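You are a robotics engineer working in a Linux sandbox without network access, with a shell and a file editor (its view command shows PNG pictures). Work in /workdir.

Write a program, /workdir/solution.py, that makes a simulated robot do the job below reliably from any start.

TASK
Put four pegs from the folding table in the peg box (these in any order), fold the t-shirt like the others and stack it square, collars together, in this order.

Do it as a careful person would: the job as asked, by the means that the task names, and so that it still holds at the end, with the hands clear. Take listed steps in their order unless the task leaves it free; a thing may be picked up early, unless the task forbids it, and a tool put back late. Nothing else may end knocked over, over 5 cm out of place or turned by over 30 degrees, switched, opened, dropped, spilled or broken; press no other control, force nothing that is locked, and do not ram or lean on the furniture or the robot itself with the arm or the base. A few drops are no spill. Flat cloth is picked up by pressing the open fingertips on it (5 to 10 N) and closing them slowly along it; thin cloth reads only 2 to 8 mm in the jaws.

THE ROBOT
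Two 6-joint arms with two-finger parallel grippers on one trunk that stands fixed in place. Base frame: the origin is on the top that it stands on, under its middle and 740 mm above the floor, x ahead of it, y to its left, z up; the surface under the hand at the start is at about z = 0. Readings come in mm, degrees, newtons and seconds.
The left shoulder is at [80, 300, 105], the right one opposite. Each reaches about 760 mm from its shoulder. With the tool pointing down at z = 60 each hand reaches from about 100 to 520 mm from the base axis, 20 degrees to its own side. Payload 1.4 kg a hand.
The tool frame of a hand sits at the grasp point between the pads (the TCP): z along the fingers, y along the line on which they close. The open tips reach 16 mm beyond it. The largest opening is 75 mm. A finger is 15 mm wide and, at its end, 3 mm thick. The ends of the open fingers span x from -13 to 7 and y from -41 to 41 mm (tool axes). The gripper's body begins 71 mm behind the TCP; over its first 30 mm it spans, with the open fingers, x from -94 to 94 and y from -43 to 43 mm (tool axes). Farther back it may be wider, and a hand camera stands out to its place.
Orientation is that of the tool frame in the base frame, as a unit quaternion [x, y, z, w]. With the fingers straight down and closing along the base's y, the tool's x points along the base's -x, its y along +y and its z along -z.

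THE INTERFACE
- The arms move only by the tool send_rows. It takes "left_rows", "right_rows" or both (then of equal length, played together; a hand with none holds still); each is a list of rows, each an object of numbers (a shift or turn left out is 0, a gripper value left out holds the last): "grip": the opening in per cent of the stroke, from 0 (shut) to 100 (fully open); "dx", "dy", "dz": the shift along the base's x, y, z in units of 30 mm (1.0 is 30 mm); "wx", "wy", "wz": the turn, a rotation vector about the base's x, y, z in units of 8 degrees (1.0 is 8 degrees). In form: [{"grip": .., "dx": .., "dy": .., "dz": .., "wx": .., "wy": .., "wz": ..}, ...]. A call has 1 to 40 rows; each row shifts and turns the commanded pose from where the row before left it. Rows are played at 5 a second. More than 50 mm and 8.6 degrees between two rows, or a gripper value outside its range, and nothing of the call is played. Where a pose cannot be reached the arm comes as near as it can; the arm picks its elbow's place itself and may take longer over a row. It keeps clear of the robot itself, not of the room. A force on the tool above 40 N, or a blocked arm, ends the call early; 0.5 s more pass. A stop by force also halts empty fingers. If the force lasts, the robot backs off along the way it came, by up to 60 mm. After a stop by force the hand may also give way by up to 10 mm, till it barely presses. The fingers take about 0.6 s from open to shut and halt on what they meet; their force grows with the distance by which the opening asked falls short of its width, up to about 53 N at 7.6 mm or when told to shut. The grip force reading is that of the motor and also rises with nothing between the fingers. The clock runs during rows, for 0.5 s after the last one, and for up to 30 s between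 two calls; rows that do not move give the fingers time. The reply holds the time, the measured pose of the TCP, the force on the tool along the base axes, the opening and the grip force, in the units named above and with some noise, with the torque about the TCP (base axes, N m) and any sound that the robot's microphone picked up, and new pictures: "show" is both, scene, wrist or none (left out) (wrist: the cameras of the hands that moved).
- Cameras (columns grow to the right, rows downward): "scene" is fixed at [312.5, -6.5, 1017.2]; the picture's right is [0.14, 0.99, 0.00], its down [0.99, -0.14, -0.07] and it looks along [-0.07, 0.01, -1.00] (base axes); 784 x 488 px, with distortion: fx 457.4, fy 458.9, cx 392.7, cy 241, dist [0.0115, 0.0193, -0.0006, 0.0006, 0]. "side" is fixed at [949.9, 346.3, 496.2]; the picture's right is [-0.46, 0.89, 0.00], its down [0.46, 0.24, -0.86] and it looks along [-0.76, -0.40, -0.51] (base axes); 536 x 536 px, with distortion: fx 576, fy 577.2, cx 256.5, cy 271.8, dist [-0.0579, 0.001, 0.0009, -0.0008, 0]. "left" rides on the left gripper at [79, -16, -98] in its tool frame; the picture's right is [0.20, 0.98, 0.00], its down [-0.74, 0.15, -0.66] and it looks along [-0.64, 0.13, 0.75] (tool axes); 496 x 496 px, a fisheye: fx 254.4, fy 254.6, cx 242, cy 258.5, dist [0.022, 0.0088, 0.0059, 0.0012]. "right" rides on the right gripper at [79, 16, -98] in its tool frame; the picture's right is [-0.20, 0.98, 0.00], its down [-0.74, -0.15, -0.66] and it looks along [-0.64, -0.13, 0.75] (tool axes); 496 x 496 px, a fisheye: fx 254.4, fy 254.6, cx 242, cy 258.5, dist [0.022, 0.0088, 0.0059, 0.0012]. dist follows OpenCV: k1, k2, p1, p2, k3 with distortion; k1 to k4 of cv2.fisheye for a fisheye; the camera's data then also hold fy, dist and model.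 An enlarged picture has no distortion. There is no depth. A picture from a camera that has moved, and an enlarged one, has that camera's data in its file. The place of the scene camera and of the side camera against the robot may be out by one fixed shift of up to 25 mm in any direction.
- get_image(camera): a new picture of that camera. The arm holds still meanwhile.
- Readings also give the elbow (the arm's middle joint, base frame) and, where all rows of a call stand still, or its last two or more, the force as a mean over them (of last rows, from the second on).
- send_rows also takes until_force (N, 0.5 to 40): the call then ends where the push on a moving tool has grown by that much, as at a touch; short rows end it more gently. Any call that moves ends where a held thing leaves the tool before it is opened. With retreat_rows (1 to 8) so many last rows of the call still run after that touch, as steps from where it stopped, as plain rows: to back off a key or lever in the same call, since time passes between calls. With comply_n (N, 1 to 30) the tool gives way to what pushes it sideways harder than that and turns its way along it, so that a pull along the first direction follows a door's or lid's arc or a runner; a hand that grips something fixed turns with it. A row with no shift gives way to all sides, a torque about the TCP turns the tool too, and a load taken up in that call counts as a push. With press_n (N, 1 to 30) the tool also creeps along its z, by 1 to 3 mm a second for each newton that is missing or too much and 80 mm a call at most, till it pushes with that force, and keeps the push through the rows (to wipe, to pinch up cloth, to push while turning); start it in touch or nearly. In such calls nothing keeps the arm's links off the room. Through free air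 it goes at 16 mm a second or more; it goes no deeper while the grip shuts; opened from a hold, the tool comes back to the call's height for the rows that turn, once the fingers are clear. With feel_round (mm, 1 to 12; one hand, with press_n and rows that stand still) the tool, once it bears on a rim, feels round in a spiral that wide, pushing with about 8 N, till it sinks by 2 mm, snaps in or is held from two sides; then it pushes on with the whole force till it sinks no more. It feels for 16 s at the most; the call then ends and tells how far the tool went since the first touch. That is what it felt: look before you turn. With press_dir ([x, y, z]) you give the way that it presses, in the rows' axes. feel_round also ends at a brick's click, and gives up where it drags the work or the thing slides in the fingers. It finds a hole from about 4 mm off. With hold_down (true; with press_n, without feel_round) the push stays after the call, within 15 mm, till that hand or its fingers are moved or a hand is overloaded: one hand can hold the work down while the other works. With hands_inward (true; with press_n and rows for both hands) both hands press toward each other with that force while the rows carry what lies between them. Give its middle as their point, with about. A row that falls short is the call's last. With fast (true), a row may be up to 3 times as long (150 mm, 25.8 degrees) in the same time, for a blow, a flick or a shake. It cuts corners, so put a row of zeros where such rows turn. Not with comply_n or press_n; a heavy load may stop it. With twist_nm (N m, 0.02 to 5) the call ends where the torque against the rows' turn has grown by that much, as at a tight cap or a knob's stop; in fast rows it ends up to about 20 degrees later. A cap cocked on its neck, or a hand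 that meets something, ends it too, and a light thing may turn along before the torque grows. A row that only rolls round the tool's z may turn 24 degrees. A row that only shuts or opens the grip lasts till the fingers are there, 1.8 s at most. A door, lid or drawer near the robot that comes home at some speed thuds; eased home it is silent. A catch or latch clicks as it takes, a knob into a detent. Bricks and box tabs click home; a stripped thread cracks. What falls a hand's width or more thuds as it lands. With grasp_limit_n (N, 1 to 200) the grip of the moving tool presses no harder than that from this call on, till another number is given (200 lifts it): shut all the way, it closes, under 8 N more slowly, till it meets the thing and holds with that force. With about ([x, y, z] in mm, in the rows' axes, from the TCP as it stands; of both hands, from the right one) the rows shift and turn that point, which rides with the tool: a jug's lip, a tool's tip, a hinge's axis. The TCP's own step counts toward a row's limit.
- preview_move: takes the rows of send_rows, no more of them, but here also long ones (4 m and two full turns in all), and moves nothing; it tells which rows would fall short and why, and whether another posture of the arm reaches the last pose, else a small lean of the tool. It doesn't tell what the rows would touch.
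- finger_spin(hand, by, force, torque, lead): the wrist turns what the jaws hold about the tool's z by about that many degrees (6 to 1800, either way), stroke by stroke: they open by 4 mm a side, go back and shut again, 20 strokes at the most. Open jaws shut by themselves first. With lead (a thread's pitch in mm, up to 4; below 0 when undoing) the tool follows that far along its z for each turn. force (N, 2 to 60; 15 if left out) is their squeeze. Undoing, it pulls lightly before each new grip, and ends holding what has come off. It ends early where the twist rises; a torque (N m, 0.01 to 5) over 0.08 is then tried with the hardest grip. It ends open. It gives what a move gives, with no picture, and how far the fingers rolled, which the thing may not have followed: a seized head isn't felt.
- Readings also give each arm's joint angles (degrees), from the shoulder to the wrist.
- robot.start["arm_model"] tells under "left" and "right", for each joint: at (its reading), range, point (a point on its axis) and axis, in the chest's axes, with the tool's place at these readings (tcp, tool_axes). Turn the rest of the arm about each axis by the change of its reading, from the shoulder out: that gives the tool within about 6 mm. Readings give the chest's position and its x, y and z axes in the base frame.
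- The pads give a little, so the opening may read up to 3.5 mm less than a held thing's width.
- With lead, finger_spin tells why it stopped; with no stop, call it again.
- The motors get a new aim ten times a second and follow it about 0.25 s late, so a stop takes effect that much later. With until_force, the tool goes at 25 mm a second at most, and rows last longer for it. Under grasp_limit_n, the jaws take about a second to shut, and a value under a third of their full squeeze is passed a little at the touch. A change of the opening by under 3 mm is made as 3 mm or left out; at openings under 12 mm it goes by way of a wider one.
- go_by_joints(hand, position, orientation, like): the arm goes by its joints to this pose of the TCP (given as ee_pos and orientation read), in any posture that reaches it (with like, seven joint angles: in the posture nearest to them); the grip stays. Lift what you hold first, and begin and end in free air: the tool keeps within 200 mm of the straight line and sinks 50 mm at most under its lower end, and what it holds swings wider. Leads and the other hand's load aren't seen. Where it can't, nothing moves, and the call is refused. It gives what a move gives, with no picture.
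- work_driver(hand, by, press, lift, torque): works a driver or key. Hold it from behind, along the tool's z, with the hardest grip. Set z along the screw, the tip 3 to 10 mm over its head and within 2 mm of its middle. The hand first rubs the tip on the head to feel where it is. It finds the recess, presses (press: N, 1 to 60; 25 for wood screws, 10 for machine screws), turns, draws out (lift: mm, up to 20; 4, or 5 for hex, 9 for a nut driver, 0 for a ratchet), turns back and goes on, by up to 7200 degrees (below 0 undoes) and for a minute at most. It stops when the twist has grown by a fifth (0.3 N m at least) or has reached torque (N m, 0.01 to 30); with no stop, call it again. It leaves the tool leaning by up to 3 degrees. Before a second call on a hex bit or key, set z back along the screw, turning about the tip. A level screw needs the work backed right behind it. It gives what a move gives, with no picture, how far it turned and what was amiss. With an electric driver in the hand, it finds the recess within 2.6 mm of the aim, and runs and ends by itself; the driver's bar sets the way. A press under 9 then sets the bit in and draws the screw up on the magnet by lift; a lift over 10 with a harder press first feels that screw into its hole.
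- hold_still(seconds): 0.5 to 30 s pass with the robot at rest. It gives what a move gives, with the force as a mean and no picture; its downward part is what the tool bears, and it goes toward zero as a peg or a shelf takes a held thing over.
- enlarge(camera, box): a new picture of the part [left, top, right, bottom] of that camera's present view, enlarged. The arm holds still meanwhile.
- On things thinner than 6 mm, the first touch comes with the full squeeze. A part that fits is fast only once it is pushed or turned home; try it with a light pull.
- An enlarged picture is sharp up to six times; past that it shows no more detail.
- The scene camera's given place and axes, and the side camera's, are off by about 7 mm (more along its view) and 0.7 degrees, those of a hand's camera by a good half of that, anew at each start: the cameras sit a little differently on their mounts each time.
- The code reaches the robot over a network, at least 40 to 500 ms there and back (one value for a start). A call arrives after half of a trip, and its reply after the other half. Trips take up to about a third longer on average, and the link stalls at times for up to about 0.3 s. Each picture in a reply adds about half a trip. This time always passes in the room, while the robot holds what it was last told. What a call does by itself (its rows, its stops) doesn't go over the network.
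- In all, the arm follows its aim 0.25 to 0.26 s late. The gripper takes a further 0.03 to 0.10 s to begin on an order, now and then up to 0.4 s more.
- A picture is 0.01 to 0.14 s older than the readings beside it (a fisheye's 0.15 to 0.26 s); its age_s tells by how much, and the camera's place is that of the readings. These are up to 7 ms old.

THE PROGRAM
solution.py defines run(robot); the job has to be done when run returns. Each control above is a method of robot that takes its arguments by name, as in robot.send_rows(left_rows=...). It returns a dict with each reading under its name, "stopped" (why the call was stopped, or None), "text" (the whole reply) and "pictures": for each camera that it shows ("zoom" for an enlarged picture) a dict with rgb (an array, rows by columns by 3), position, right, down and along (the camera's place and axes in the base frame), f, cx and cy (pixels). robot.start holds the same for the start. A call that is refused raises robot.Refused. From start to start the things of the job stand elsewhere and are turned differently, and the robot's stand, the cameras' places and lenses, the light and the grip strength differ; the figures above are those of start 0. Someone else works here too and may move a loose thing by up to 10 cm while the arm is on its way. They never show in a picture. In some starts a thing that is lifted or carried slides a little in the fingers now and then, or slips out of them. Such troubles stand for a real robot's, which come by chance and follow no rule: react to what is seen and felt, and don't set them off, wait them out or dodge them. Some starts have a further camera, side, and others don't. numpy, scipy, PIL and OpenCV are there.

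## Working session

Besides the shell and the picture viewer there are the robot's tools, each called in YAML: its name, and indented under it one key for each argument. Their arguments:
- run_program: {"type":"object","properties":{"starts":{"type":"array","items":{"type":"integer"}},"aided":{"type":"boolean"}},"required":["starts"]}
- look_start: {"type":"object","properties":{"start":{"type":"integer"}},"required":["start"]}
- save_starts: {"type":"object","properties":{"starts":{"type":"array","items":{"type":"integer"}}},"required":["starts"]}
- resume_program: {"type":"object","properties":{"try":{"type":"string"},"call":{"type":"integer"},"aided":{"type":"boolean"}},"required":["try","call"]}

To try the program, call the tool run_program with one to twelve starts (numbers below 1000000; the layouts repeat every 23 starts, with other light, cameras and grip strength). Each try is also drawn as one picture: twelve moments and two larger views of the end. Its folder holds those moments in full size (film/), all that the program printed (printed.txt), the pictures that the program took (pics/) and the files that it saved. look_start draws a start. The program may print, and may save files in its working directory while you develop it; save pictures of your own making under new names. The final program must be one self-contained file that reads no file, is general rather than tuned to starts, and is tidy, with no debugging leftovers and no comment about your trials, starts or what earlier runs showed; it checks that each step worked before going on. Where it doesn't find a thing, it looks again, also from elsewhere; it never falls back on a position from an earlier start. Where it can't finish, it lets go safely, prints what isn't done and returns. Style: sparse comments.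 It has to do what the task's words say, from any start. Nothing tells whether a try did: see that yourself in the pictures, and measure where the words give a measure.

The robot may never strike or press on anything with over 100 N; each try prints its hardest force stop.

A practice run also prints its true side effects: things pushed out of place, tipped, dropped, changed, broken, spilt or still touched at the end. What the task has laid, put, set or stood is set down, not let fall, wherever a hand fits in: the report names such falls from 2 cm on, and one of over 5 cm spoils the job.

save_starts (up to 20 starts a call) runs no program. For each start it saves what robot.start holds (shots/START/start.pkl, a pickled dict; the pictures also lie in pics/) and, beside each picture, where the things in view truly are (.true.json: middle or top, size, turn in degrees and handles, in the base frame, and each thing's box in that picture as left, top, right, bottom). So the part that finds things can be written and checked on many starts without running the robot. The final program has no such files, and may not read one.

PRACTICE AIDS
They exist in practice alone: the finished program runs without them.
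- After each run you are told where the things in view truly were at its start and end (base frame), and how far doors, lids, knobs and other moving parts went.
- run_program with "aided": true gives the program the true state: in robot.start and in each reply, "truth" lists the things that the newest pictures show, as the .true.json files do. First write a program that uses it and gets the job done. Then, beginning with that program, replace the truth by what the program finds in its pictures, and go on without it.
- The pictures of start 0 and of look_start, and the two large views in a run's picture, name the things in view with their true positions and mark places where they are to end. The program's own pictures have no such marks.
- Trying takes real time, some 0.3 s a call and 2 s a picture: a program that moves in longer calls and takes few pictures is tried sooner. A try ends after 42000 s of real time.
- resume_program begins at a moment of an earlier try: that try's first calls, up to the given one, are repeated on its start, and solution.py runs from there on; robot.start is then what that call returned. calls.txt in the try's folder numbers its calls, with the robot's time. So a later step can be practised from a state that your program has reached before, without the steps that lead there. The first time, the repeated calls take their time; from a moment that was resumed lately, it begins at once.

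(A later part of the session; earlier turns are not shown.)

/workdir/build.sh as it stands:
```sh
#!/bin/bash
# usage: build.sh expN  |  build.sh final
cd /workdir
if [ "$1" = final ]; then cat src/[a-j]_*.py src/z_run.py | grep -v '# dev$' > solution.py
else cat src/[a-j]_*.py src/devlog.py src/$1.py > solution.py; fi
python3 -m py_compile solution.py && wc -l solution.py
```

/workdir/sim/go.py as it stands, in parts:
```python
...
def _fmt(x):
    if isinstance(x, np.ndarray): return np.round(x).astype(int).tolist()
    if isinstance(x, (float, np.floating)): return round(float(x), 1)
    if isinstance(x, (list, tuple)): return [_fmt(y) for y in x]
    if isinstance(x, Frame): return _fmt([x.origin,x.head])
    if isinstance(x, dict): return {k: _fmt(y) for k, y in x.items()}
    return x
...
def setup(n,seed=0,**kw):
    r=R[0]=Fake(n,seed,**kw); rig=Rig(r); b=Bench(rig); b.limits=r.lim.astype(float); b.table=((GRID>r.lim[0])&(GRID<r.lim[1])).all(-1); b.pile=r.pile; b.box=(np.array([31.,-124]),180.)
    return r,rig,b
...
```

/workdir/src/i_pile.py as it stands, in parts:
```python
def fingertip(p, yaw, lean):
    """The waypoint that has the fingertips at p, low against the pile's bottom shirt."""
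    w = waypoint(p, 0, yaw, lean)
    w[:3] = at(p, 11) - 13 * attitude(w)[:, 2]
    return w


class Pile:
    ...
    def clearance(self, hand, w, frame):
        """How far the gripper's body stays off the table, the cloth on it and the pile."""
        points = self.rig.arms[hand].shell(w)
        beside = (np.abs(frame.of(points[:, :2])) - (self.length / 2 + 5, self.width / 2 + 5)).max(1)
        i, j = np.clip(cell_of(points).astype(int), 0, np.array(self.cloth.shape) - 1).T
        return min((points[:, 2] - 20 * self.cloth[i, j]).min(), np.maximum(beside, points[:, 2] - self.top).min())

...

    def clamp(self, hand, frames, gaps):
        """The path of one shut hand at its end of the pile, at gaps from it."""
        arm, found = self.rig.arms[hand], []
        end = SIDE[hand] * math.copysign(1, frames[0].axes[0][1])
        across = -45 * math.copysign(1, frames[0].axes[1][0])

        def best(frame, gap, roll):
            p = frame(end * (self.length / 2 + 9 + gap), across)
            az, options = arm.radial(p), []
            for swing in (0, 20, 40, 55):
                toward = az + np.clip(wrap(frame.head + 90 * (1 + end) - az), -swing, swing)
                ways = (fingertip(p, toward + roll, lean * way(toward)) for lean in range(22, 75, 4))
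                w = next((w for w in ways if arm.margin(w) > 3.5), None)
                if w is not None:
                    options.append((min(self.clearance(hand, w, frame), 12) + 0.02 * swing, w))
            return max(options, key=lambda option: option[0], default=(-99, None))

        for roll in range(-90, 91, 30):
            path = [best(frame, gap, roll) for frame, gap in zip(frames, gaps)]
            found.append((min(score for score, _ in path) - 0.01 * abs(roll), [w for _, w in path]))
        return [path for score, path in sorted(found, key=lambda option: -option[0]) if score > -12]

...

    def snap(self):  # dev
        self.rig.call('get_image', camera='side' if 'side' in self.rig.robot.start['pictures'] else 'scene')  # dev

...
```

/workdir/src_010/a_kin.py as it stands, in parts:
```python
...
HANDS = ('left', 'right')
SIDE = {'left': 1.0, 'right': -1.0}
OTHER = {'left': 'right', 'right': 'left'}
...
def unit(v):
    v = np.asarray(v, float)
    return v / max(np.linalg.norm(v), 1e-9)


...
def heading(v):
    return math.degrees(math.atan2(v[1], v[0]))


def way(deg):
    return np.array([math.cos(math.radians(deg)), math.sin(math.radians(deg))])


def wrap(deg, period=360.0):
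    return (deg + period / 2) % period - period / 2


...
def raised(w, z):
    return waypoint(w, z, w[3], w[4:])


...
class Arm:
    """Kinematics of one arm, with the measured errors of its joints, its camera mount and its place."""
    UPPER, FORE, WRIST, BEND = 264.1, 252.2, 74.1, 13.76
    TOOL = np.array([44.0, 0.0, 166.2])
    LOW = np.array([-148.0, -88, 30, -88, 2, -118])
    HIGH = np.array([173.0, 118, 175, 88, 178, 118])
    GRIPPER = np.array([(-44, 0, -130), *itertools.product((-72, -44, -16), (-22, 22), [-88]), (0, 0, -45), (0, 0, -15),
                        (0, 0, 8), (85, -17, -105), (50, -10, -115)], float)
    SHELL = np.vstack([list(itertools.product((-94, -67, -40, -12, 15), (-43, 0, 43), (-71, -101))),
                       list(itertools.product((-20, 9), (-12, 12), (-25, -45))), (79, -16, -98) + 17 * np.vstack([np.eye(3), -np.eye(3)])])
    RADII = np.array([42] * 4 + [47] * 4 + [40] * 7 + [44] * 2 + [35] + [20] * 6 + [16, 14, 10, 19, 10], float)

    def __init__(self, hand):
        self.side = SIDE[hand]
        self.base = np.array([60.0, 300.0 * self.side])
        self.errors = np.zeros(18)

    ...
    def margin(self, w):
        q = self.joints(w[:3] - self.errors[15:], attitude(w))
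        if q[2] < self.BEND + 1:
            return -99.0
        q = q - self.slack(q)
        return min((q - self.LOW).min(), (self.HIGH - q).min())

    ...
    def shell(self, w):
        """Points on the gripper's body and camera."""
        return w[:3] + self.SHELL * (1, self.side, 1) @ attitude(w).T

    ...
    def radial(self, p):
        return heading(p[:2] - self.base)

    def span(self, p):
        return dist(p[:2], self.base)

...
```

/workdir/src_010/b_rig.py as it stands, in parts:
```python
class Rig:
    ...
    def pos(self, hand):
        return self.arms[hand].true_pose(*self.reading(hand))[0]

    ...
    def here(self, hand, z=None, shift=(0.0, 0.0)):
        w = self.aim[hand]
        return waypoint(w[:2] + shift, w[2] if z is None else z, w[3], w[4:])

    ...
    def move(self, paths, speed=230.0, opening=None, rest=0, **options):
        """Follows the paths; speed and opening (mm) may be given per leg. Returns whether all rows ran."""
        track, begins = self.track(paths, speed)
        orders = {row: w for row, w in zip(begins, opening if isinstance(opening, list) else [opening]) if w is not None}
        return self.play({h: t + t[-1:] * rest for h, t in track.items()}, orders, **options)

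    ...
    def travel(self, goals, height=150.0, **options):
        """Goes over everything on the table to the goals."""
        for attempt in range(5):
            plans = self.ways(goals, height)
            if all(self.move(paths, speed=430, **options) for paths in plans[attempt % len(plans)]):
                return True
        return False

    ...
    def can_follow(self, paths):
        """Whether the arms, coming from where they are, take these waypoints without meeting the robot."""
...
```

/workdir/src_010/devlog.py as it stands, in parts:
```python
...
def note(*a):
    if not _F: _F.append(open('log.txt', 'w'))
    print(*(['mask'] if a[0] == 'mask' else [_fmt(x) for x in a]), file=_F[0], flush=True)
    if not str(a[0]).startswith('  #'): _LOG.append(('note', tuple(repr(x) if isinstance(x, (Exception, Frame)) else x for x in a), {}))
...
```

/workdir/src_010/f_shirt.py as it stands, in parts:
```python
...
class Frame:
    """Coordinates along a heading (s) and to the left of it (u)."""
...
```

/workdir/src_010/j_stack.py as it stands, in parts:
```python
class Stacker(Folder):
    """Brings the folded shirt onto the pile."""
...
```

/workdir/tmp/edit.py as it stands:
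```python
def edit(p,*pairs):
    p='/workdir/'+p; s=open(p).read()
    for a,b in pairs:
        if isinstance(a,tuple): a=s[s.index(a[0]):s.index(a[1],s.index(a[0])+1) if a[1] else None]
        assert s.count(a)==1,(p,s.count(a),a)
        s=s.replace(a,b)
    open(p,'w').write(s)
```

View /workdir/tmp/a.png

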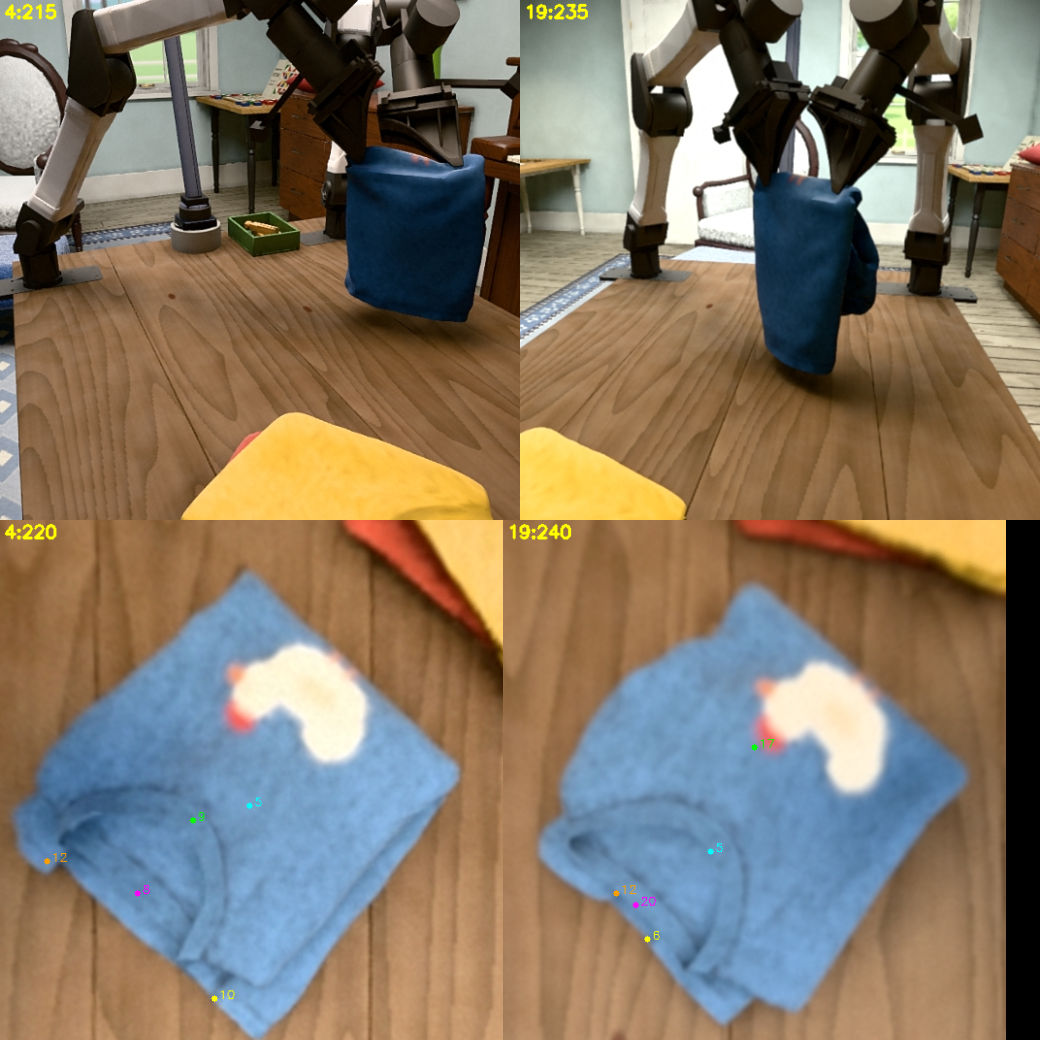

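```bash
cd /workdir; cp -r src src_011; cat sim/t11.py; cat tmp/lib.py | head -30; cd tmp; cat > q.py <<'E'
from edit import edit
edit('src/a_kin.py',(("    SHELL = np","    RADII"),"""    FINGERS = np.array([(x, y, z) for z, back, half in ((-20, -33, 9), (-40, -50, 13), (-60, -80, 17)) for x in (7, back) for y in (-half, half)])
    SHELL = np.vstack([FINGERS, list(itertools.product((-94, -67, -40, -12, 15), (-43, 0, 43), (-71, -101))),
                       (79, -16, -98) + 17 * np.vstack([np.eye(3), -np.eye(3)])])
"""))
edit('src/i_pile.py',(("    def clamp(","    def snap"),'''    def clamp(self, hand, frame, gap):
        """The waypoint of a shut hand at its end of the pile, with the fingers' straight flank toward it."""
        arm, side = self.rig.arms[hand], SIDE[hand]
        ends = Frame(frame.origin, frame.head if self.home.head > 0 else frame.head + 180)
        force, across, into = self.style  # dev
        p = ends(side * (self.length / 2 + 9 + gap), across)
        az = arm.radial(p)
        needed = np.clip(side * wrap(az + 90 - ends.head) + into, 0, 55)
        for swing, lean in itertools.product(needed * np.linspace(1, 0, 6), range(34, 73, 2)):
            toward = az - side * swing
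            w = fingertip(p, toward + 90 * side, lean * way(toward))
            if arm.margin(w) > 3.5 and arm.shell(w)[:, 2].min() > 0:
                return w
        return None

    def squeeze(self, goal):
        """Takes the pile between both hands and slides it toward a frame."""
        rig, start = self.rig, self.frame
        force = self.style[0]  # dev
        for share in (1, 0.85, 0.7, 0.45):
            frames = [Frame(start.origin + k * (goal.origin - start.origin), start.head + k * (goal.head - start.head))
                      for k in share * np.array([0, 0, 0.25, 0.5, 0.75, 1, 1])]
            touch = {h: [self.clamp(h, frame, gap) for frame, gap in zip(frames, (24, 0, 0, 0, 0, 0, 20))] for h in HANDS}
            if any(w is None for path in touch.values() for w in path):
                continue
            paths = {h: [w + np.r_[(0 < i < 6) * (6 + force * (rig.arms[h].span(w) / 450) ** 2) * unit(other[:2] - w[:2]), 0, 0, 0, 0]
                         for i, (w, other) in enumerate(zip(touch[h], touch[OTHER[h]]))] for h in HANDS}
            if not rig.can_follow({h: [raised(p[0], 110)] + p for h, p in paths.items()}):
                continue
            note('squeeze', self.style, start, frames[-1], {h: (p[1], p[-2]) for h, p in paths.items()})  # dev
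            rig.travel({h: raised(p[0], 110) for h, p in paths.items()}, opening=0)
            rig.move({h: [raised(p[0], p[0][2] + 25), p[0]] for h, p in paths.items()}, speed=[150, 60], rest=1)
            lift = {h: np.r_[0, 0, np.clip(p[0][2] - rig.pos(h)[2], -8, 8), 0, 0, 0] for h, p in paths.items()}
            paths = {h: [w + lift[h] for w in p] for h, p in paths.items()}
            rig.move({h: p[1] for h, p in paths.items()}, speed=60, rest=2)
            note('lag', lift, {h: rig.pos(h) - rig.aim[h][:3] for h in HANDS})  # dev
            self.snap()  # dev
            done = rig.move({h: p[2:6] for h, p in paths.items()}, speed=100, rest=2)
            note('lag', {h: rig.pos(h) - rig.aim[h][:3] for h in HANDS})  # dev
            self.snap()  # dev
            if done:
                self.frame = frames[-1]
                rig.move({h: p[6] for h, p in paths.items()}, speed=100)
            rig.move({h: rig.here(h, 150) for h in HANDS})
            return True
        return False

'''))
E
python3 q.py
```

```text
from go import *
from go import _fmt
VERB[0]=0
for n in eval(sys.argv[1]):
    r,rig,b=setup(n,1,heap='none')
    t=time.time(); c=Stacker(b); P=c.pile; P.snap=lambda:None
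    for st in ((12,0,1),(20,0,2)):
        P.style=st; P.frame=P.home; LOG.clear(); a=P.squeeze(Frame((500,20),-45)); f=P.frame; b_=P.squeeze(P.home)
        print(n,st,a,_fmt(f),b_,_fmt(P.frame),round(time.time()-t))
import sys,glob; sys.path.insert(0,'/workdir/tmp')
from common import *
import time
for f in sorted(glob.glob('/workdir/src/[a-j]_*.py')): exec(compile(open(f).read(),f,'exec'))
def show(a,x0=-80,x1=900,y0=-660,y1=660):
    a=np.asarray(a)
    if a.dtype==bool: a=a*255.
    if a.ndim==2: a=np.dstack([a]*3)
    i0,j0=cell_of((x0,y0)).astype(int); i1,j1=cell_of((x1,y1)).astype(int)
    return np.ascontiguousarray(np.clip(a[i0:i1,j0:j1],0,255).astype(np.uint8)[::-1,::-1])
def draw(im,pts,col=(255,0,0),closed=True):
    cv2.polylines(im,[np.round(cell_of(pts)[:,::-1]*16).astype(np.int32)],closed,col,1,cv2.LINE_8,4)
def dot(im,p,col=(255,0,0),r=3): cv2.circle(im,tuple(np.round(cell_of(p)[::-1]).astype(int).tolist()),r,col,-1)
def tmask(lim): return ((GRID>lim[0])&(GRID<lim[1])).all(-1)
```

```bash
cd /workdir/sim; cat > t11.py <<'E'
from go import *
from go import _fmt
VERB[0]=0
for n in eval(sys.argv[1]):
    r,rig,b=setup(n,1,heap='none')
    t=time.time(); c=Stacker(b); P=c.pile; P.snap=lambda:None
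    for st in ((12,45,15),(12,25,15)):
        P.style=st; P.frame=P.home; LOG.clear()
        for f in (P.home,Frame((500,20),-45)):
            for h in HANDS:
                w=P.clamp(h,f,0)
                print('  ',h,None if w is None else (np.round(w[:3]),'lean',round(math.hypot(*w[4:])),'into',round(SIDE[h]*wrap(f.head+90-heading(w[4:]))),'clear',round(P.clearance(h,w,f))),end='')
            print()
        a=P.squeeze(Frame((500,20),-45)); f=P.frame; b_=P.squeeze(P.home)
        print(n,st,a,_fmt(f),b_,_fmt(P.frame),round(time.time()-t))
E
python3 t11.py '(4,8,10,11,19,22)' 2>&1 | cut -c1-220
```

```text
   left (array([672.,  11.,  20.]), 'lean', 46, 'into', 15, 'clear', 2)   right (array([ 591., -218.,   22.]), 'lean', 34, 'into', 29, 'clear', 3)
   left (array([378.,  76.,  22.]), 'lean', 34, 'into', 80, 'clear', 14)   right (array([ 548., -102.,   22.]), 'lean', 34, 'into', 15, 'clear', 1)
4 (12, 45, 15) True [[500, 20], -45.0] True [[681, -121], -110.0] 11
   left (array([690.,   5.,  19.]), 'lean', 52, 'into', 15, 'clear', 3)   right (array([ 610., -225.,   22.]), 'lean', 34, 'into', 28, 'clear', 3)
   left (array([392.,  90.,  22.]), 'lean', 34, 'into', 77, 'clear', 13)   right (array([562., -88.,  22.]), 'lean', 34, 'into', 15, 'clear', 1)
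4 (12, 25, 15) True [[500, 20], -45.0] True [[681, -121], -110.0] 12
   left (array([722.,  57.,  16.]), 'lean', 68, 'into', 15, 'clear', 3)   right (array([ 605., -159.,   22.]), 'lean', 34, 'into', 45, 'clear', 7)
   left (array([378.,  76.,  22.]), 'lean', 34, 'into', 80, 'clear', 14)   right (array([ 548., -102.,   22.]), 'lean', 34, 'into', 15, 'clear', 1)
8 (12, 45, 15) True [[500, 20], -45.0] True [[710, -77], -120.0] 11
   left (array([738.,  45.,  16.]), 'lean', 66, 'into', 5, 'clear', -1)   right (array([ 622., -169.,   22.]), 'lean', 34, 'into', 43, 'clear', 6)
   left (array([392.,  90.,  22.]), 'lean', 34, 'into', 77, 'clear', 13)   right (array([562., -88.,  22.]), 'lean', 34, 'into', 15, 'clear', 1)
8 (12, 25, 15) True [[500, 20], -45.0] True [[710, -77], -120.0] 12
   left (array([679.,  28.,  20.]), 'lean', 44, 'into', 15, 'clear', 1)   right (array([ 630., -209.,   22.]), 'lean', 34, 'into', 21, 'clear', 1)
   left (array([378.,  76.,  22.]), 'lean', 34, 'into', 80, 'clear', 14)   right (array([ 548., -102.,   22.]), 'lean', 34, 'into', 15, 'clear', 1)
10 (12, 45, 15) True [[500, 20], -45.0] True [[706, -101], -102.0] 11
   left (array([698.,  24.,  20.]), 'lean', 48, 'into', 15, 'clear', 2)   right (array([ 650., -213.,   22.]), 'lean', 34, 'into', 20, 'clear', 1)
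   left (array([392.,  90.,  22.]), 'lean', 34, 'into', 77, 'clear', 13)   right (array([562., -88.,  22.]), 'lean', 34, 'into', 15, 'clear', 1)
10 (12, 25, 15) True [[500, 20], -45.0] True [[706, -101], -102.0] 11
   left (array([669.,  65.,  21.]), 'lean', 38, 'into', 15, 'clear', 1)   right (array([ 612., -171.,   22.]), 'lean', 34, 'into', 27, 'clear', 3)
   left (array([378.,  76.,  22.]), 'lean', 34, 'into', 80, 'clear', 14)   right (array([ 548., -102.,   22.]), 'lean', 34, 'into', 15, 'clear', 1)
11 (12, 45, 15) True [[500, 20], -45.0] True [[691, -65], -104.0] 11
   left (array([688.,  60.,  20.]), 'lean', 44, 'into', 15, 'clear', 1)   right (array([ 631., -175.,   22.]), 'lean', 34, 'into', 26, 'clear', 3)
   left (array([392.,  90.,  22.]), 'lean', 34, 'into', 77, 'clear', 13)   right (array([562., -88.,  22.]), 'lean', 34, 'into', 15, 'clear', 1)
11 (12, 25, 15) True [[500, 20], -45.0] True [[691, -65], -104.0] 12
   left (array([646., -21.,  21.]), 'lean', 40, 'into', 40, 'clear', 8)   right (array([ 691., -262.,   21.]), 'lean', 40, 'into', 15, 'clear', 1)
   left (array([378.,  76.,  22.]), 'lean', 34, 'into', 80, 'clear', 14)   right (array([ 548., -102.,   22.]), 'lean', 34, 'into', 15, 'clear', 1)
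19 (12, 45, 15) True [[500, 20], -45.0] True [[720, -133], -79.0] 12
   left (array([665., -17.,  20.]), 'lean', 44, 'into', 39, 'clear', 9)   right (array([ 710., -258.,   20.]), 'lean', 44, 'into', 15, 'clear', 1)
   left (array([392.,  90.,  22.]), 'lean', 34, 'into', 77, 'clear', 13)   right (array([562., -88.,  22.]), 'lean', 34, 'into', 15, 'clear', 1)
19 (12, 25, 15) True [[500, 20], -45.0] True [[720, -133], -79.0] 12
   left (array([578.,  14.,  22.]), 'lean', 34, 'into', 58, 'clear', 10)   right (array([ 692., -204.,   19.]), 'lean', 52, 'into', 15, 'clear', 3)
   left (array([378.,  76.,  22.]), 'lean', 34, 'into', 80, 'clear', 14)   right (array([ 548., -102.,   22.]), 'lean', 34, 'into', 15, 'clear', 1)
22 (12, 45, 15) True [[500, 20], -45.0] True [[681, -71], -61.0] 12
   left (array([595.,  24.,  22.]), 'lean', 34, 'into', 56, 'clear', 9)   right (array([ 709., -194.,   18.]), 'lean', 58, 'into', 15, 'clear', 3)
   left (array([392.,  90.,  22.]), 'lean', 34, 'into', 77, 'clear', 13)   right (array([562., -88.,  22.]), 'lean', 34, 'into', 15, 'clear', 1)
22 (12, 25, 15) True [[500, 20], -45.0] True [[681, -71], -61.0] 12
```

```bash
cd /workdir; sed -i 's/styles=\[.*\]$/styles=[(12,45,15),(12,25,15),(7,35,20),(17,35,20),(12,35,28),(7,15,15)]/' src/exp9.py; ./build.sh exp9
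```

```text
1893 solution.py
```

run_program:
  starts: [4,8,10,11,19,22,27,31,33,34,42,45]
  aided: true

```text
start 4: the program ran to its end; ended at 246 s after 149 calls; force stops 1, the hardest at 40 N; side effects: tee pile was pushed out of place; picture: runs/012_start4/film.png
truly, at the start (base frame, mm): peg middle [287.0, -275.0, 8.0], turned 127.0 degrees; peg box inside top [248.0, 8.0, 5.0], turned 121.0 degrees; peg middle [490.0, -218.0, 8.0], turned -20.0 degrees; peg middle [422.0, 99.0, 8.0], turned -76.0 degrees; peg middle [391.0, -265.0, 8.0], turned -149.0 degrees; blue t-shirt middle [465.0, -107.0, 33.0], its own corners (two of the hem, then the upper outer ends) [[474.0, -125.0, 21.0], [479.0, -104.0, 1.0], [405.0, -90.0, 1.0], [569.0, -79.0, 7.0]], the middle of its top edge [467.0, -44.0, 1.0], 20% lying open; peg box middle [248.0, 8.0, 20.0], turned 121.0 degrees; folded yellow t-shirt middle [681.0, -121.0, 31.0], turned -20.0 degrees; folded red t-shirt middle [689.0, -115.0, 10.0], turned -23.0 degrees
truly, at the end (base frame, mm): peg middle [225.0, -8.0, 13.0], turned -59.0 degrees; peg box inside top [247.0, 11.0, 5.0], turned 121.0 degrees; peg middle [272.0, 22.0, 13.0], turned -62.0 degrees; peg middle [244.0, 10.0, 13.0], turned -62.0 degrees; peg middle [248.0, 12.0, 29.0], turned -31.0 degrees; blue t-shirt middle [275.0, -101.0, 22.0], its own corners (two of the hem, then the upper outer ends) [[205.0, -112.0, 15.0], [316.0, -124.0, 39.0], [392.0, -117.0, 1.0], [381.0, -55.0, 43.0]], the middle of its top edge [363.0, -49.0, 33.0], 22% lying open; peg box middle [247.0, 11.0, 20.0], turned 121.0 degrees; folded yellow t-shirt middle [506.0, 16.0, 31.0], turned 45.0 degrees; folded red t-shirt middle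 [511.0, 21.0, 10.0], turned 44.0 degrees

start 8: the program ran to its end; ended at 228 s after 143 calls; force stops 0; side effects: none; picture: runs/012_start8/film.png
truly, at the start (base frame, mm): peg middle [180.0, -117.0, 8.0], turned -127.0 degrees; peg box inside top [182.0, 40.0, 5.0], turned 23.0 degrees; peg middle [229.0, 241.0, 8.0], turned -106.0 degrees; peg middle [304.0, -251.0, 8.0], turned -21.0 degrees; peg middle [537.0, -281.0, 8.0], turned -81.0 degrees; blue t-shirt middle [489.0, -122.0, 32.0], its own corners (two of the hem, then the upper outer ends) [[498.0, -139.0, 21.0], [502.0, -118.0, 1.0], [427.0, -108.0, 1.0], [591.0, -90.0, 7.0]], the middle of its top edge [487.0, -60.0, 1.0], 19% lying open; peg box middle [182.0, 40.0, 20.0], turned 23.0 degrees; folded yellow t-shirt middle [710.0, -77.0, 31.0], turned -30.0 degrees; folded red t-shirt middle [717.0, -73.0, 10.0], turned -33.0 degrees
truly, at the end (base frame, mm): peg middle [168.0, 64.0, 13.0], turned -154.0 degrees; peg box inside top [176.0, 41.0, 5.0], turned 23.0 degrees; peg middle [183.0, 10.0, 13.0], turned -161.0 degrees; peg middle [174.0, 37.0, 13.0], turned 23.0 degrees; peg middle [177.0, 43.0, 29.0], turned -132.0 degrees; blue t-shirt middle [226.0, -51.0, 27.0], its own corners (two of the hem, then the upper outer ends) [[180.0, -61.0, 34.0], [315.0, -62.0, 20.0], [296.0, -61.0, 1.0], [324.0, 8.0, 25.0]], the middle of its top edge [318.0, -6.0, 16.0], 18% lying open; peg box middle [176.0, 41.0, 20.0], turned 23.0 degrees

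start 10: the program ran to its end; ended at 302 s after 170 calls; force stops 0; side effects: tee pile was pushed out of place; picture: runs/012_start10/film.png
truly, at the start (base frame, mm): peg middle [106.0, 19.0, 8.0], turned 172.0 degrees; peg box inside top [266.0, 156.0, 5.0], turned 75.0 degrees; peg middle [524.0, -296.0, 8.0], turned -22.0 degrees; peg middle [170.0, -230.0, 8.0], turned 175.0 degrees; peg middle [276.0, -232.0, 8.0], turned -116.0 degrees; blue t-shirt middle [452.0, -53.0, 32.0], its own corners (two of the hem, then the upper outer ends) [[454.0, -72.0, 21.0], [467.0, -55.0, 1.0], [403.0, -14.0, 1.0], [559.0, -66.0, 7.0]], the middle of its top edge [477.0, 5.0, 1.0], 20% lying open; peg box middle [266.0, 156.0, 20.0], turned 75.0 degrees; folded yellow t-shirt middle [706.0, -101.0, 31.0], turned -12.0 degrees; folded red t-shirt middle [719.0, -93.0, 10.0], turned -15.0 degrees
truly, at the end (base frame, mm): peg middle [291.0, 154.0, 13.0], turned -103.0 degrees; peg box inside top [262.0, 156.0, 5.0], turned 75.0 degrees; peg middle [230.0, 171.0, 13.0], turned -107.0 degrees; peg middle [263.0, 163.0, 13.0], turned -105.0 degrees; peg middle [262.0, 160.0, 29.0], turned 103.0 degrees; blue t-shirt middle [284.0, 16.0, 18.0], its own corners (two of the hem, then the upper outer ends) [[230.0, 25.0, 18.0], [349.0, 12.0, 43.0], [398.0, 15.0, 1.0], [323.0, 102.0, 7.0]], the middle of its top edge [365.0, 64.0, 29.0], 27% lying open; peg box middle [262.0, 156.0, 20.0], turned 75.0 degrees

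start 11: the program ran to its end; ended at 305 s after 156 calls; force stops 0; side effects: none; picture: runs/012_start11/film.png
truly, at the start (base frame, mm): peg middle [513.0, -254.0, 8.0], turned 125.0 degrees; peg box inside top [275.0, -20.0, 5.0], turned 93.0 degrees; peg middle [390.0, 167.0, 8.0], turned -151.0 degrees; peg middle [142.0, 140.0, 8.0], turned -156.0 degrees; peg middle [181.0, -95.0, 8.0], turned -81.0 degrees; blue t-shirt middle [458.0, -80.0, 32.0], its own corners (two of the hem, then the upper outer ends) [[472.0, -94.0, 21.0], [470.0, -72.0, 1.0], [395.0, -84.0, 1.0], [547.0, -20.0, 7.0]], the middle of its top edge [439.0, -21.0, 1.0], 19% lying open; peg box middle [275.0, -20.0, 20.0], turned 93.0 degrees; folded yellow t-shirt middle [691.0, -65.0, 31.0], turned -14.0 degrees; folded red t-shirt middle [702.0, -57.0, 10.0], turned -17.0 degrees
truly, at the end (base frame, mm): peg middle [238.0, -24.0, 13.0], turned -83.0 degrees; peg box inside top [274.0, -21.0, 5.0], turned 95.0 degrees; peg middle [301.0, -18.0, 13.0], turned -86.0 degrees; peg middle [273.0, -25.0, 13.0], turned 96.0 degrees; peg middle [274.0, -20.0, 29.0], turned 120.0 degrees; blue t-shirt middle [369.0, 75.0, 26.0], its own corners (two of the hem, then the upper outer ends) [[293.0, 95.0, 8.0], [381.0, 90.0, 13.0], [532.0, 47.0, 8.0], [403.0, 59.0, 1.0]], the middle of its top edge [434.0, 55.0, 2.0], 22% lying open; peg box middle [274.0, -21.0, 20.0], turned 95.0 degrees; folded yellow t-shirt middle [708.0, -34.0, 31.0], turned -10.0 degrees; folded red t-shirt middle [706.0, -38.0, 10.0], turned -27.0 degrees

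start 19: the program ran to its end; ended at 304 s after 264 calls; force stops 0; side effects: tee pile was pushed out of place; picture: runs/012_start19/film.png
truly, at the start (base frame, mm): peg middle [143.0, -108.0, 8.0], turned 178.0 degrees; peg box inside top [147.0, 118.0, 5.0], turned -162.0 degrees; peg middle [314.0, -187.0, 8.0], turned 67.0 degrees; peg middle [453.0, 156.0, 8.0], turned -123.0 degrees; peg middle [116.0, -190.0, 8.0], turned -109.0 degrees; blue t-shirt middle [460.0, -86.0, 32.0], its own corners (two of the hem, then the upper outer ends) [[474.0, -100.0, 21.0], [472.0, -79.0, 1.0], [397.0, -88.0, 1.0], [550.0, -29.0, 7.0]], the middle of its top edge [443.0, -26.0, 1.0], 20% lying open; peg box middle [147.0, 118.0, 20.0], turned -162.0 degrees; folded yellow t-shirt middle [720.0, -133.0, 31.0], turned 11.0 degrees; folded red t-shirt middle [719.0, -119.0, 10.0], turned 9.0 degrees
truly, at the end (base frame, mm): peg middle [164.0, 90.0, 13.0], turned -164.0 degrees; peg box inside top [151.0, 118.0, 5.0], turned -161.0 degrees; peg middle [139.0, 151.0, 13.0], turned -159.0 degrees; peg middle [153.0, 118.0, 13.0], turned -160.0 degrees; peg middle [154.0, 120.0, 29.0], turned 50.0 degrees; blue t-shirt middle [226.0, -40.0, 23.0], its own corners (two of the hem, then the upper outer ends) [[297.0, -19.0, 19.0], [314.0, -7.0, 2.0], [147.0, 20.0, 1.0], [284.0, 23.0, 11.0]], the middle of its top edge [200.0, 16.0, 11.0], 24% lying open; peg box middle [151.0, 118.0, 20.0], turned -161.0 degrees

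start 22: the program ran to its end; ended at 224 s after 132 calls; force stops 0; side effects: tee pile was pushed out of place; picture: runs/012_start22/film.png
truly, at the start (base frame, mm): peg middle [191.0, -172.0, 8.0], turned -173.0 degrees; peg box inside top [352.0, 116.0, 5.0], turned 68.0 degrees; peg middle [428.0, -258.0, 8.0], turned 67.0 degrees; peg middle [146.0, -58.0, 8.0], turned -62.0 degrees; peg middle [240.0, -12.0, 8.0], turned 116.0 degrees; blue t-shirt middle [447.0, -51.0, 32.0], its own corners (two of the hem, then the upper outer ends) [[461.0, -65.0, 21.0], [459.0, -44.0, 1.0], [384.0, -55.0, 1.0], [536.0, 8.0, 7.0]], the middle of its top edge [428.0, 8.0, 1.0], 19% lying open; peg box middle [352.0, 116.0, 20.0], turned 68.0 degrees; folded yellow t-shirt middle [681.0, -71.0, 31.0], turned 29.0 degrees; folded red t-shirt middle [686.0, -59.0, 10.0], turned 26.0 degrees
truly, at the end (base frame, mm): peg middle [385.0, 102.0, 13.0], turned 71.0 degrees; peg box inside top [352.0, 111.0, 5.0], turned 67.0 degrees; peg middle [329.0, 122.0, 13.0], turned -113.0 degrees; peg middle [355.0, 115.0, 13.0], turned -113.0 degrees; peg middle [353.0, 116.0, 29.0], turned 96.0 degrees; blue t-shirt middle [436.0, -16.0, 24.0], its own corners (two of the hem, then the upper outer ends) [[416.0, 39.0, 11.0], [398.0, 66.0, 1.0], [486.0, -139.0, 1.0], [478.0, -51.0, 1.0]], the middle of its top edge [479.0, -92.0, 2.0], 20% lying open; peg box middle [352.0, 111.0, 20.0], turned 67.0 degrees; folded red t-shirt middle [659.0, 18.0, 10.0], turned -13.0 degrees; folded yellow t-shirt middle [670.0, 9.0, 31.0], turned -12.0 degrees

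start 27: the program ran to its end; ended at 296 s after 147 calls; force stops 1, the hardest at 40 N; side effects: tee pile was pushed out of place; picture: runs/012_start27/film.png
truly, at the start (base frame, mm): peg middle [287.0, -275.0, 8.0], turned 127.0 degrees; peg box inside top [248.0, 8.0, 5.0], turned 121.0 degrees; peg middle [490.0, -218.0, 8.0], turned -20.0 degrees; peg middle [422.0, 99.0, 8.0], turned -76.0 degrees; peg middle [391.0, -265.0, 8.0], turned -149.0 degrees; blue t-shirt middle [465.0, -107.0, 33.0], its own corners (two of the hem, then the upper outer ends) [[474.0, -125.0, 21.0], [479.0, -104.0, 1.0], [405.0, -90.0, 1.0], [569.0, -79.0, 7.0]], the middle of its top edge [467.0, -44.0, 1.0], 20% lying open; peg box middle [248.0, 8.0, 20.0], turned 121.0 degrees; folded yellow t-shirt middle [681.0, -121.0, 31.0], turned -20.0 degrees; folded red t-shirt middle [689.0, -115.0, 10.0], turned -23.0 degrees
truly, at the end (base frame, mm): peg middle [230.0, -4.0, 13.0], turned -57.0 degrees; peg box inside top [256.0, 13.0, 5.0], turned 122.0 degrees; peg middle [277.0, 28.0, 13.0], turned -59.0 degrees; peg middle [251.0, 14.0, 13.0], turned -58.0 degrees; peg middle [252.0, 14.0, 29.0], turned -30.0 degrees; blue t-shirt middle [247.0, -109.0, 21.0], its own corners (two of the hem, then the upper outer ends) [[188.0, -84.0, 21.0], [297.0, -142.0, 31.0], [333.0, -157.0, 12.0], [317.0, -154.0, 63.0]], the middle of its top edge [343.0, -92.0, 34.0], 22% lying open; peg box middle [256.0, 13.0, 20.0], turned 122.0 degrees; folded yellow t-shirt middle [533.0, 11.0, 31.0], turned 37.0 degrees; folded red t-shirt middle [541.0, 16.0, 10.0], turned 36.0 degrees

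start 31: the program ran to its end; ended at 228 s after 137 calls; force stops 0; side effects: tee pile was pushed out of place; picture: runs/012_start31/film.png
truly, at the start (base frame, mm): peg middle [180.0, -117.0, 8.0], turned -127.0 degrees; peg box inside top [182.0, 40.0, 5.0], turned 23.0 degrees; peg middle [229.0, 241.0, 8.0], turned -106.0 degrees; peg middle [304.0, -251.0, 8.0], turned -21.0 degrees; peg middle [537.0, -281.0, 8.0], turned -81.0 degrees; blue t-shirt middle [489.0, -122.0, 32.0], its own corners (two of the hem, then the upper outer ends) [[498.0, -139.0, 21.0], [502.0, -118.0, 1.0], [427.0, -108.0, 1.0], [591.0, -90.0, 7.0]], the middle of its top edge [487.0, -60.0, 1.0], 19% lying open; peg box middle [182.0, 40.0, 20.0], turned 23.0 degrees; folded yellow t-shirt middle [710.0, -77.0, 31.0], turned -30.0 degrees; folded red t-shirt middle [717.0, -73.0, 10.0], turned -33.0 degrees
truly, at the end (base frame, mm): peg middle [189.0, 24.0, 13.0], turned -156.0 degrees; peg box inside top [184.0, 41.0, 5.0], turned 23.0 degrees; peg middle [174.0, 60.0, 13.0], turned -156.0 degrees; peg middle [181.0, 38.0, 13.0], turned 23.0 degrees; peg middle [181.0, 42.0, 29.0], turned -129.0 degrees; blue t-shirt middle [292.0, -48.0, 19.0], its own corners (two of the hem, then the upper outer ends) [[234.0, 0.0, 30.0], [337.0, -69.0, 34.0], [387.0, -96.0, 1.0], [405.0, -23.0, 39.0]], the middle of its top edge [397.0, -28.0, 30.0], 25% lying open; peg box middle [184.0, 41.0, 20.0], turned 23.0 degrees; folded yellow t-shirt middle [679.0, -6.0, 31.0], turned -22.0 degrees

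start 33: the program ran to its end; ended at 285 s after 173 calls; force stops 1, the hardest at 40 N; side effects: tee pile was pushed out of place; picture: runs/012_start33/film.png
truly, at the start (base frame, mm): peg middle [106.0, 19.0, 8.0], turned 172.0 degrees; peg box inside top [266.0, 156.0, 5.0], turned 75.0 degrees; peg middle [524.0, -296.0, 8.0], turned -22.0 degrees; peg middle [170.0, -230.0, 8.0], turned 175.0 degrees; peg middle [276.0, -232.0, 8.0], turned -116.0 degrees; blue t-shirt middle [452.0, -53.0, 32.0], its own corners (two of the hem, then the upper outer ends) [[454.0, -72.0, 21.0], [467.0, -55.0, 1.0], [403.0, -14.0, 1.0], [559.0, -66.0, 7.0]], the middle of its top edge [477.0, 5.0, 1.0], 20% lying open; peg box middle [266.0, 156.0, 20.0], turned 75.0 degrees; folded yellow t-shirt middle [706.0, -101.0, 31.0], turned -12.0 degrees; folded red t-shirt middle [719.0, -93.0, 10.0], turned -15.0 degrees
truly, at the end (base frame, mm): peg middle [291.0, 156.0, 13.0], turned -104.0 degrees; peg box inside top [265.0, 155.0, 5.0], turned 75.0 degrees; peg middle [240.0, 166.0, 13.0], turned -107.0 degrees; peg middle [266.0, 157.0, 13.0], turned -103.0 degrees; peg middle [264.0, 156.0, 29.0], turned 102.0 degrees; blue t-shirt middle [281.0, 0.0, 17.0], its own corners (two of the hem, then the upper outer ends) [[230.0, 10.0, 26.0], [359.0, 3.0, 50.0], [392.0, -4.0, 1.0], [315.0, 90.0, 24.0]], the middle of its top edge [375.0, 50.0, 33.0], 28% lying open; peg box middle [265.0, 155.0, 20.0], turned 75.0 degrees; folded yellow t-shirt middle [548.0, 10.0, 31.0], turned 37.0 degrees; folded red t-shirt middle [555.0, 8.0, 10.0], turned 28.0 degrees

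start 34: the program ran to its end; ended at 318 s after 169 calls; force stops 0; side effects: none; picture: runs/012_start34/film.png
truly, at the start (base frame, mm): peg middle [513.0, -254.0, 8.0], turned 125.0 degrees; peg box inside top [275.0, -20.0, 5.0], turned 93.0 degrees; peg middle [390.0, 167.0, 8.0], turned -151.0 degrees; peg middle [142.0, 140.0, 8.0], turned -156.0 degrees; peg middle [181.0, -95.0, 8.0], turned -81.0 degrees; blue t-shirt middle [458.0, -80.0, 32.0], its own corners (two of the hem, then the upper outer ends) [[472.0, -94.0, 21.0], [470.0, -72.0, 1.0], [395.0, -84.0, 1.0], [547.0, -20.0, 7.0]], the middle of its top edge [439.0, -21.0, 1.0], 19% lying open; peg box middle [275.0, -20.0, 20.0], turned 93.0 degrees; folded yellow t-shirt middle [691.0, -65.0, 31.0], turned -14.0 degrees; folded red t-shirt middle [702.0, -57.0, 10.0], turned -17.0 degrees
truly, at the end (base frame, mm): peg middle [238.0, -18.0, 13.0], turned -85.0 degrees; peg box inside top [262.0, -15.0, 6.0], turned 95.0 degrees; peg middle [278.0, -15.0, 14.0], turned -84.0 degrees; peg middle [259.0, -24.0, 14.0], turned 96.0 degrees; peg middle [261.0, -20.0, 30.0], turned 124.0 degrees; blue t-shirt middle [355.0, 48.0, 24.0], its own corners (two of the hem, then the upper outer ends) [[311.0, 100.0, 20.0], [265.0, 69.0, 2.0], [494.0, -51.0, 9.0], [403.0, 21.0, 1.0]], the middle of its top edge [425.0, -10.0, 5.0], 24% lying open; peg box middle [262.0, -15.0, 21.0], turned 95.0 degrees; folded yellow t-shirt middle [701.0, -39.0, 31.0], turned -12.0 degrees; folded red t-shirt middle [708.0, -40.0, 10.0], turned -22.0 degrees

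start 42: the program ran to its end; ended at 237 s after 230 calls; force stops 0; side effects: tee pile was pushed out of place; picture: runs/012_start42/film.png
truly, at the start (base frame, mm): peg middle [143.0, -108.0, 8.0], turned 178.0 degrees; peg box inside top [147.0, 118.0, 5.0], turned -162.0 degrees; peg middle [314.0, -187.0, 8.0], turned 67.0 degrees; peg middle [453.0, 156.0, 8.0], turned -123.0 degrees; peg middle [116.0, -190.0, 8.0], turned -109.0 degrees; blue t-shirt middle [460.0, -86.0, 32.0], its own corners (two of the hem, then the upper outer ends) [[474.0, -100.0, 21.0], [472.0, -79.0, 1.0], [397.0, -88.0, 1.0], [550.0, -29.0, 7.0]], the middle of its top edge [443.0, -26.0, 1.0], 20% lying open; peg box middle [147.0, 118.0, 20.0], turned -162.0 degrees; folded yellow t-shirt middle [720.0, -133.0, 31.0], turned 11.0 degrees; folded red t-shirt middle [719.0, -119.0, 10.0], turned 9.0 degrees
truly, at the end (base frame, mm): peg middle [163.0, 90.0, 13.0], turned -168.0 degrees; peg box inside top [145.0, 119.0, 5.0], turned -162.0 degrees; peg middle [135.0, 149.0, 13.0], turned -163.0 degrees; peg middle [151.0, 123.0, 13.0], turned -162.0 degrees; peg middle [157.0, 127.0, 29.0], turned 48.0 degrees; blue t-shirt middle [255.0, -37.0, 27.0], its own corners (two of the hem, then the upper outer ends) [[178.0, -26.0, 14.0], [304.0, -74.0, 42.0], [327.0, -80.0, 8.0], [333.0, -87.0, 58.0]], the middle of its top edge [359.0, -31.0, 40.0], 20% lying open; peg box middle [145.0, 119.0, 20.0], turned -162.0 degrees

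start 45: the program ran to its end; ended at 297 s after 174 calls; force stops 1, the hardest at 40 N; side effects: tee pile was pushed out of place; picture: runs/012_start45/film.png
truly, at the start (base frame, mm): peg middle [191.0, -172.0, 8.0], turned -173.0 degrees; peg box inside top [352.0, 116.0, 5.0], turned 68.0 degrees; peg middle [428.0, -258.0, 8.0], turned 67.0 degrees; peg middle [146.0, -58.0, 8.0], turned -62.0 degrees; peg middle [240.0, -12.0, 8.0], turned 116.0 degrees; blue t-shirt middle [447.0, -51.0, 32.0], its own corners (two of the hem, then the upper outer ends) [[461.0, -65.0, 21.0], [459.0, -44.0, 1.0], [384.0, -55.0, 1.0], [536.0, 8.0, 7.0]], the middle of its top edge [428.0, 8.0, 1.0], 19% lying open; peg box middle [352.0, 116.0, 20.0], turned 68.0 degrees; folded yellow t-shirt middle [681.0, -71.0, 31.0], turned 29.0 degrees; folded red t-shirt middle [686.0, -59.0, 10.0], turned 26.0 degrees
truly, at the end (base frame, mm): peg middle [387.0, 104.0, 13.0], turned 70.0 degrees; peg box inside top [358.0, 111.0, 5.0], turned 68.0 degrees; peg middle [342.0, 126.0, 13.0], turned -113.0 degrees; peg middle [362.0, 110.0, 13.0], turned -114.0 degrees; peg middle [361.0, 115.0, 29.0], turned 96.0 degrees; blue t-shirt middle [231.0, -28.0, 25.0], its own corners (two of the hem, then the upper outer ends) [[292.0, -3.0, 20.0], [299.0, 6.0, 1.0], [147.0, 9.0, 1.0], [285.0, 32.0, 1.0]], the middle of its top edge [207.0, 26.0, 2.0], 23% lying open; peg box middle [358.0, 111.0, 20.0], turned 68.0 degrees; folded yellow t-shirt middle [571.0, -4.0, 31.0], turned 30.0 degrees; folded red t-shirt middle [617.0, 20.0, 10.0], turned 3.0 degrees
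```

```bash
cd /workdir; for s in 4 27 8 31 10 33 11 34 19 42 22 45; do echo "== $s"; grep -E "^(RESULT|OUT F|BACK F|Trace|FAILED)|stopped|Stopped" runs/012_start$s/log.txt | cut -c1-150; done
```

```text
== 4
RESULT out [17, 35, 20] [[500.7, 20.2], -42.91]
  #136 t=225.6 +15s send_rows 18 l[365, 86, 19] w0.5 F[1, -1, 6] r[565, -125, 17] w0.0 F[-7, -1, 0] stopped in row 7 (left hand): the force on the too
RESULT back [17, 35, 20] [[507.7, 14.7], -43.64] [[682.3, -125.8], -108.07]
== 27
RESULT out [17, 35, 20] [[505.0, 26.4], -43.89]
  #134 t=270.4 +12s send_rows 18 l[412, 80, 17] w0.0 F[0, -1, 3] r[576, -113, 18] w0.0 F[-4, -2, -2] stopped in row 5 (left hand): the force on the to
RESULT back [17, 35, 20] [[533.8, 11.2], -51.6] [[683.1, -128.5], -108.65]
== 8
RESULT out [12, 45, 15] [[677.2, -52.3], -121.04]
== 31
RESULT out [7, 15, 15] [[676.4, -11.4], -111.02]
== 10
RESULT out [12, 35, 28] [[716.5, -71.8], -127.21]
OUT False
RESULT out [7, 15, 15] [[716.5, -71.3], -127.13]
RESULT out [12, 45, 15] [[673.0, -29.9], -119.6]
== 33
RESULT out [12, 35, 28] [[715.0, -65.1], -109.3]
RESULT out [7, 15, 15] [[506.8, 29.4], -44.16]
  #158 t=260.7 +13s send_rows 18 l[454, 93, 15] w0.0 F[0, 0, 0] r[596, -108, 20] w0.0 F[-5, -1, -1] stopped in row 6 (left hand): the force on the too
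RESULT back [7, 15, 15] [[549.8, 11.6], -50.73] [[706.0, -103.7], -99.67]
== 11
RESULT out [7, 35, 20] [[705.5, -55.6], -109.51]
RESULT out [17, 35, 20] [[692.4, -37.2], -98.62]
RESULT out [12, 35, 28] [[703.6, -32.8], -98.16]
== 34
RESULT out [7, 35, 20] [[689.9, -44.0], -116.49]
RESULT out [17, 35, 20] [[694.9, -44.4], -100.46]
RESULT out [12, 35, 28] [[697.9, -40.3], -100.65]
== 19
RESULT out [17, 35, 20] [[679.7, -30.5], -113.06]
RESULT back [17, 35, 20] [[756.8, -107.0], -96.65] [[717.7, -134.6], -77.02]
RESULT out [12, 35, 28] [[735.8, -76.0], -101.15]
== 42
RESULT out [12, 35, 28] [[723.4, -86.3], -122.59]
== 22
RESULT out [17, 35, 20] [[669.1, 7.5], -101.56]
== 45
RESULT out [17, 35, 20] [[746.9, -18.9], -81.95]
RESULT back [17, 35, 20] [[709.2, -74.6], -63.15] [[685.5, -75.2], -59.93]
RESULT out [12, 35, 28] [[550.5, 40.3], -64.68]
  #161 t=276.3 +5s send_rows 14 l[504, 96, 19] w0.0 F[2, 0, 0] r[605, -113, 18] w0.0 F[9, 1, 1] stopped in row 5 (left hand): the force on the tool pa
RESULT back [12, 35, 28] [[572.8, -5.5], -59.95] [[685.5, -75.2], -59.93]
```

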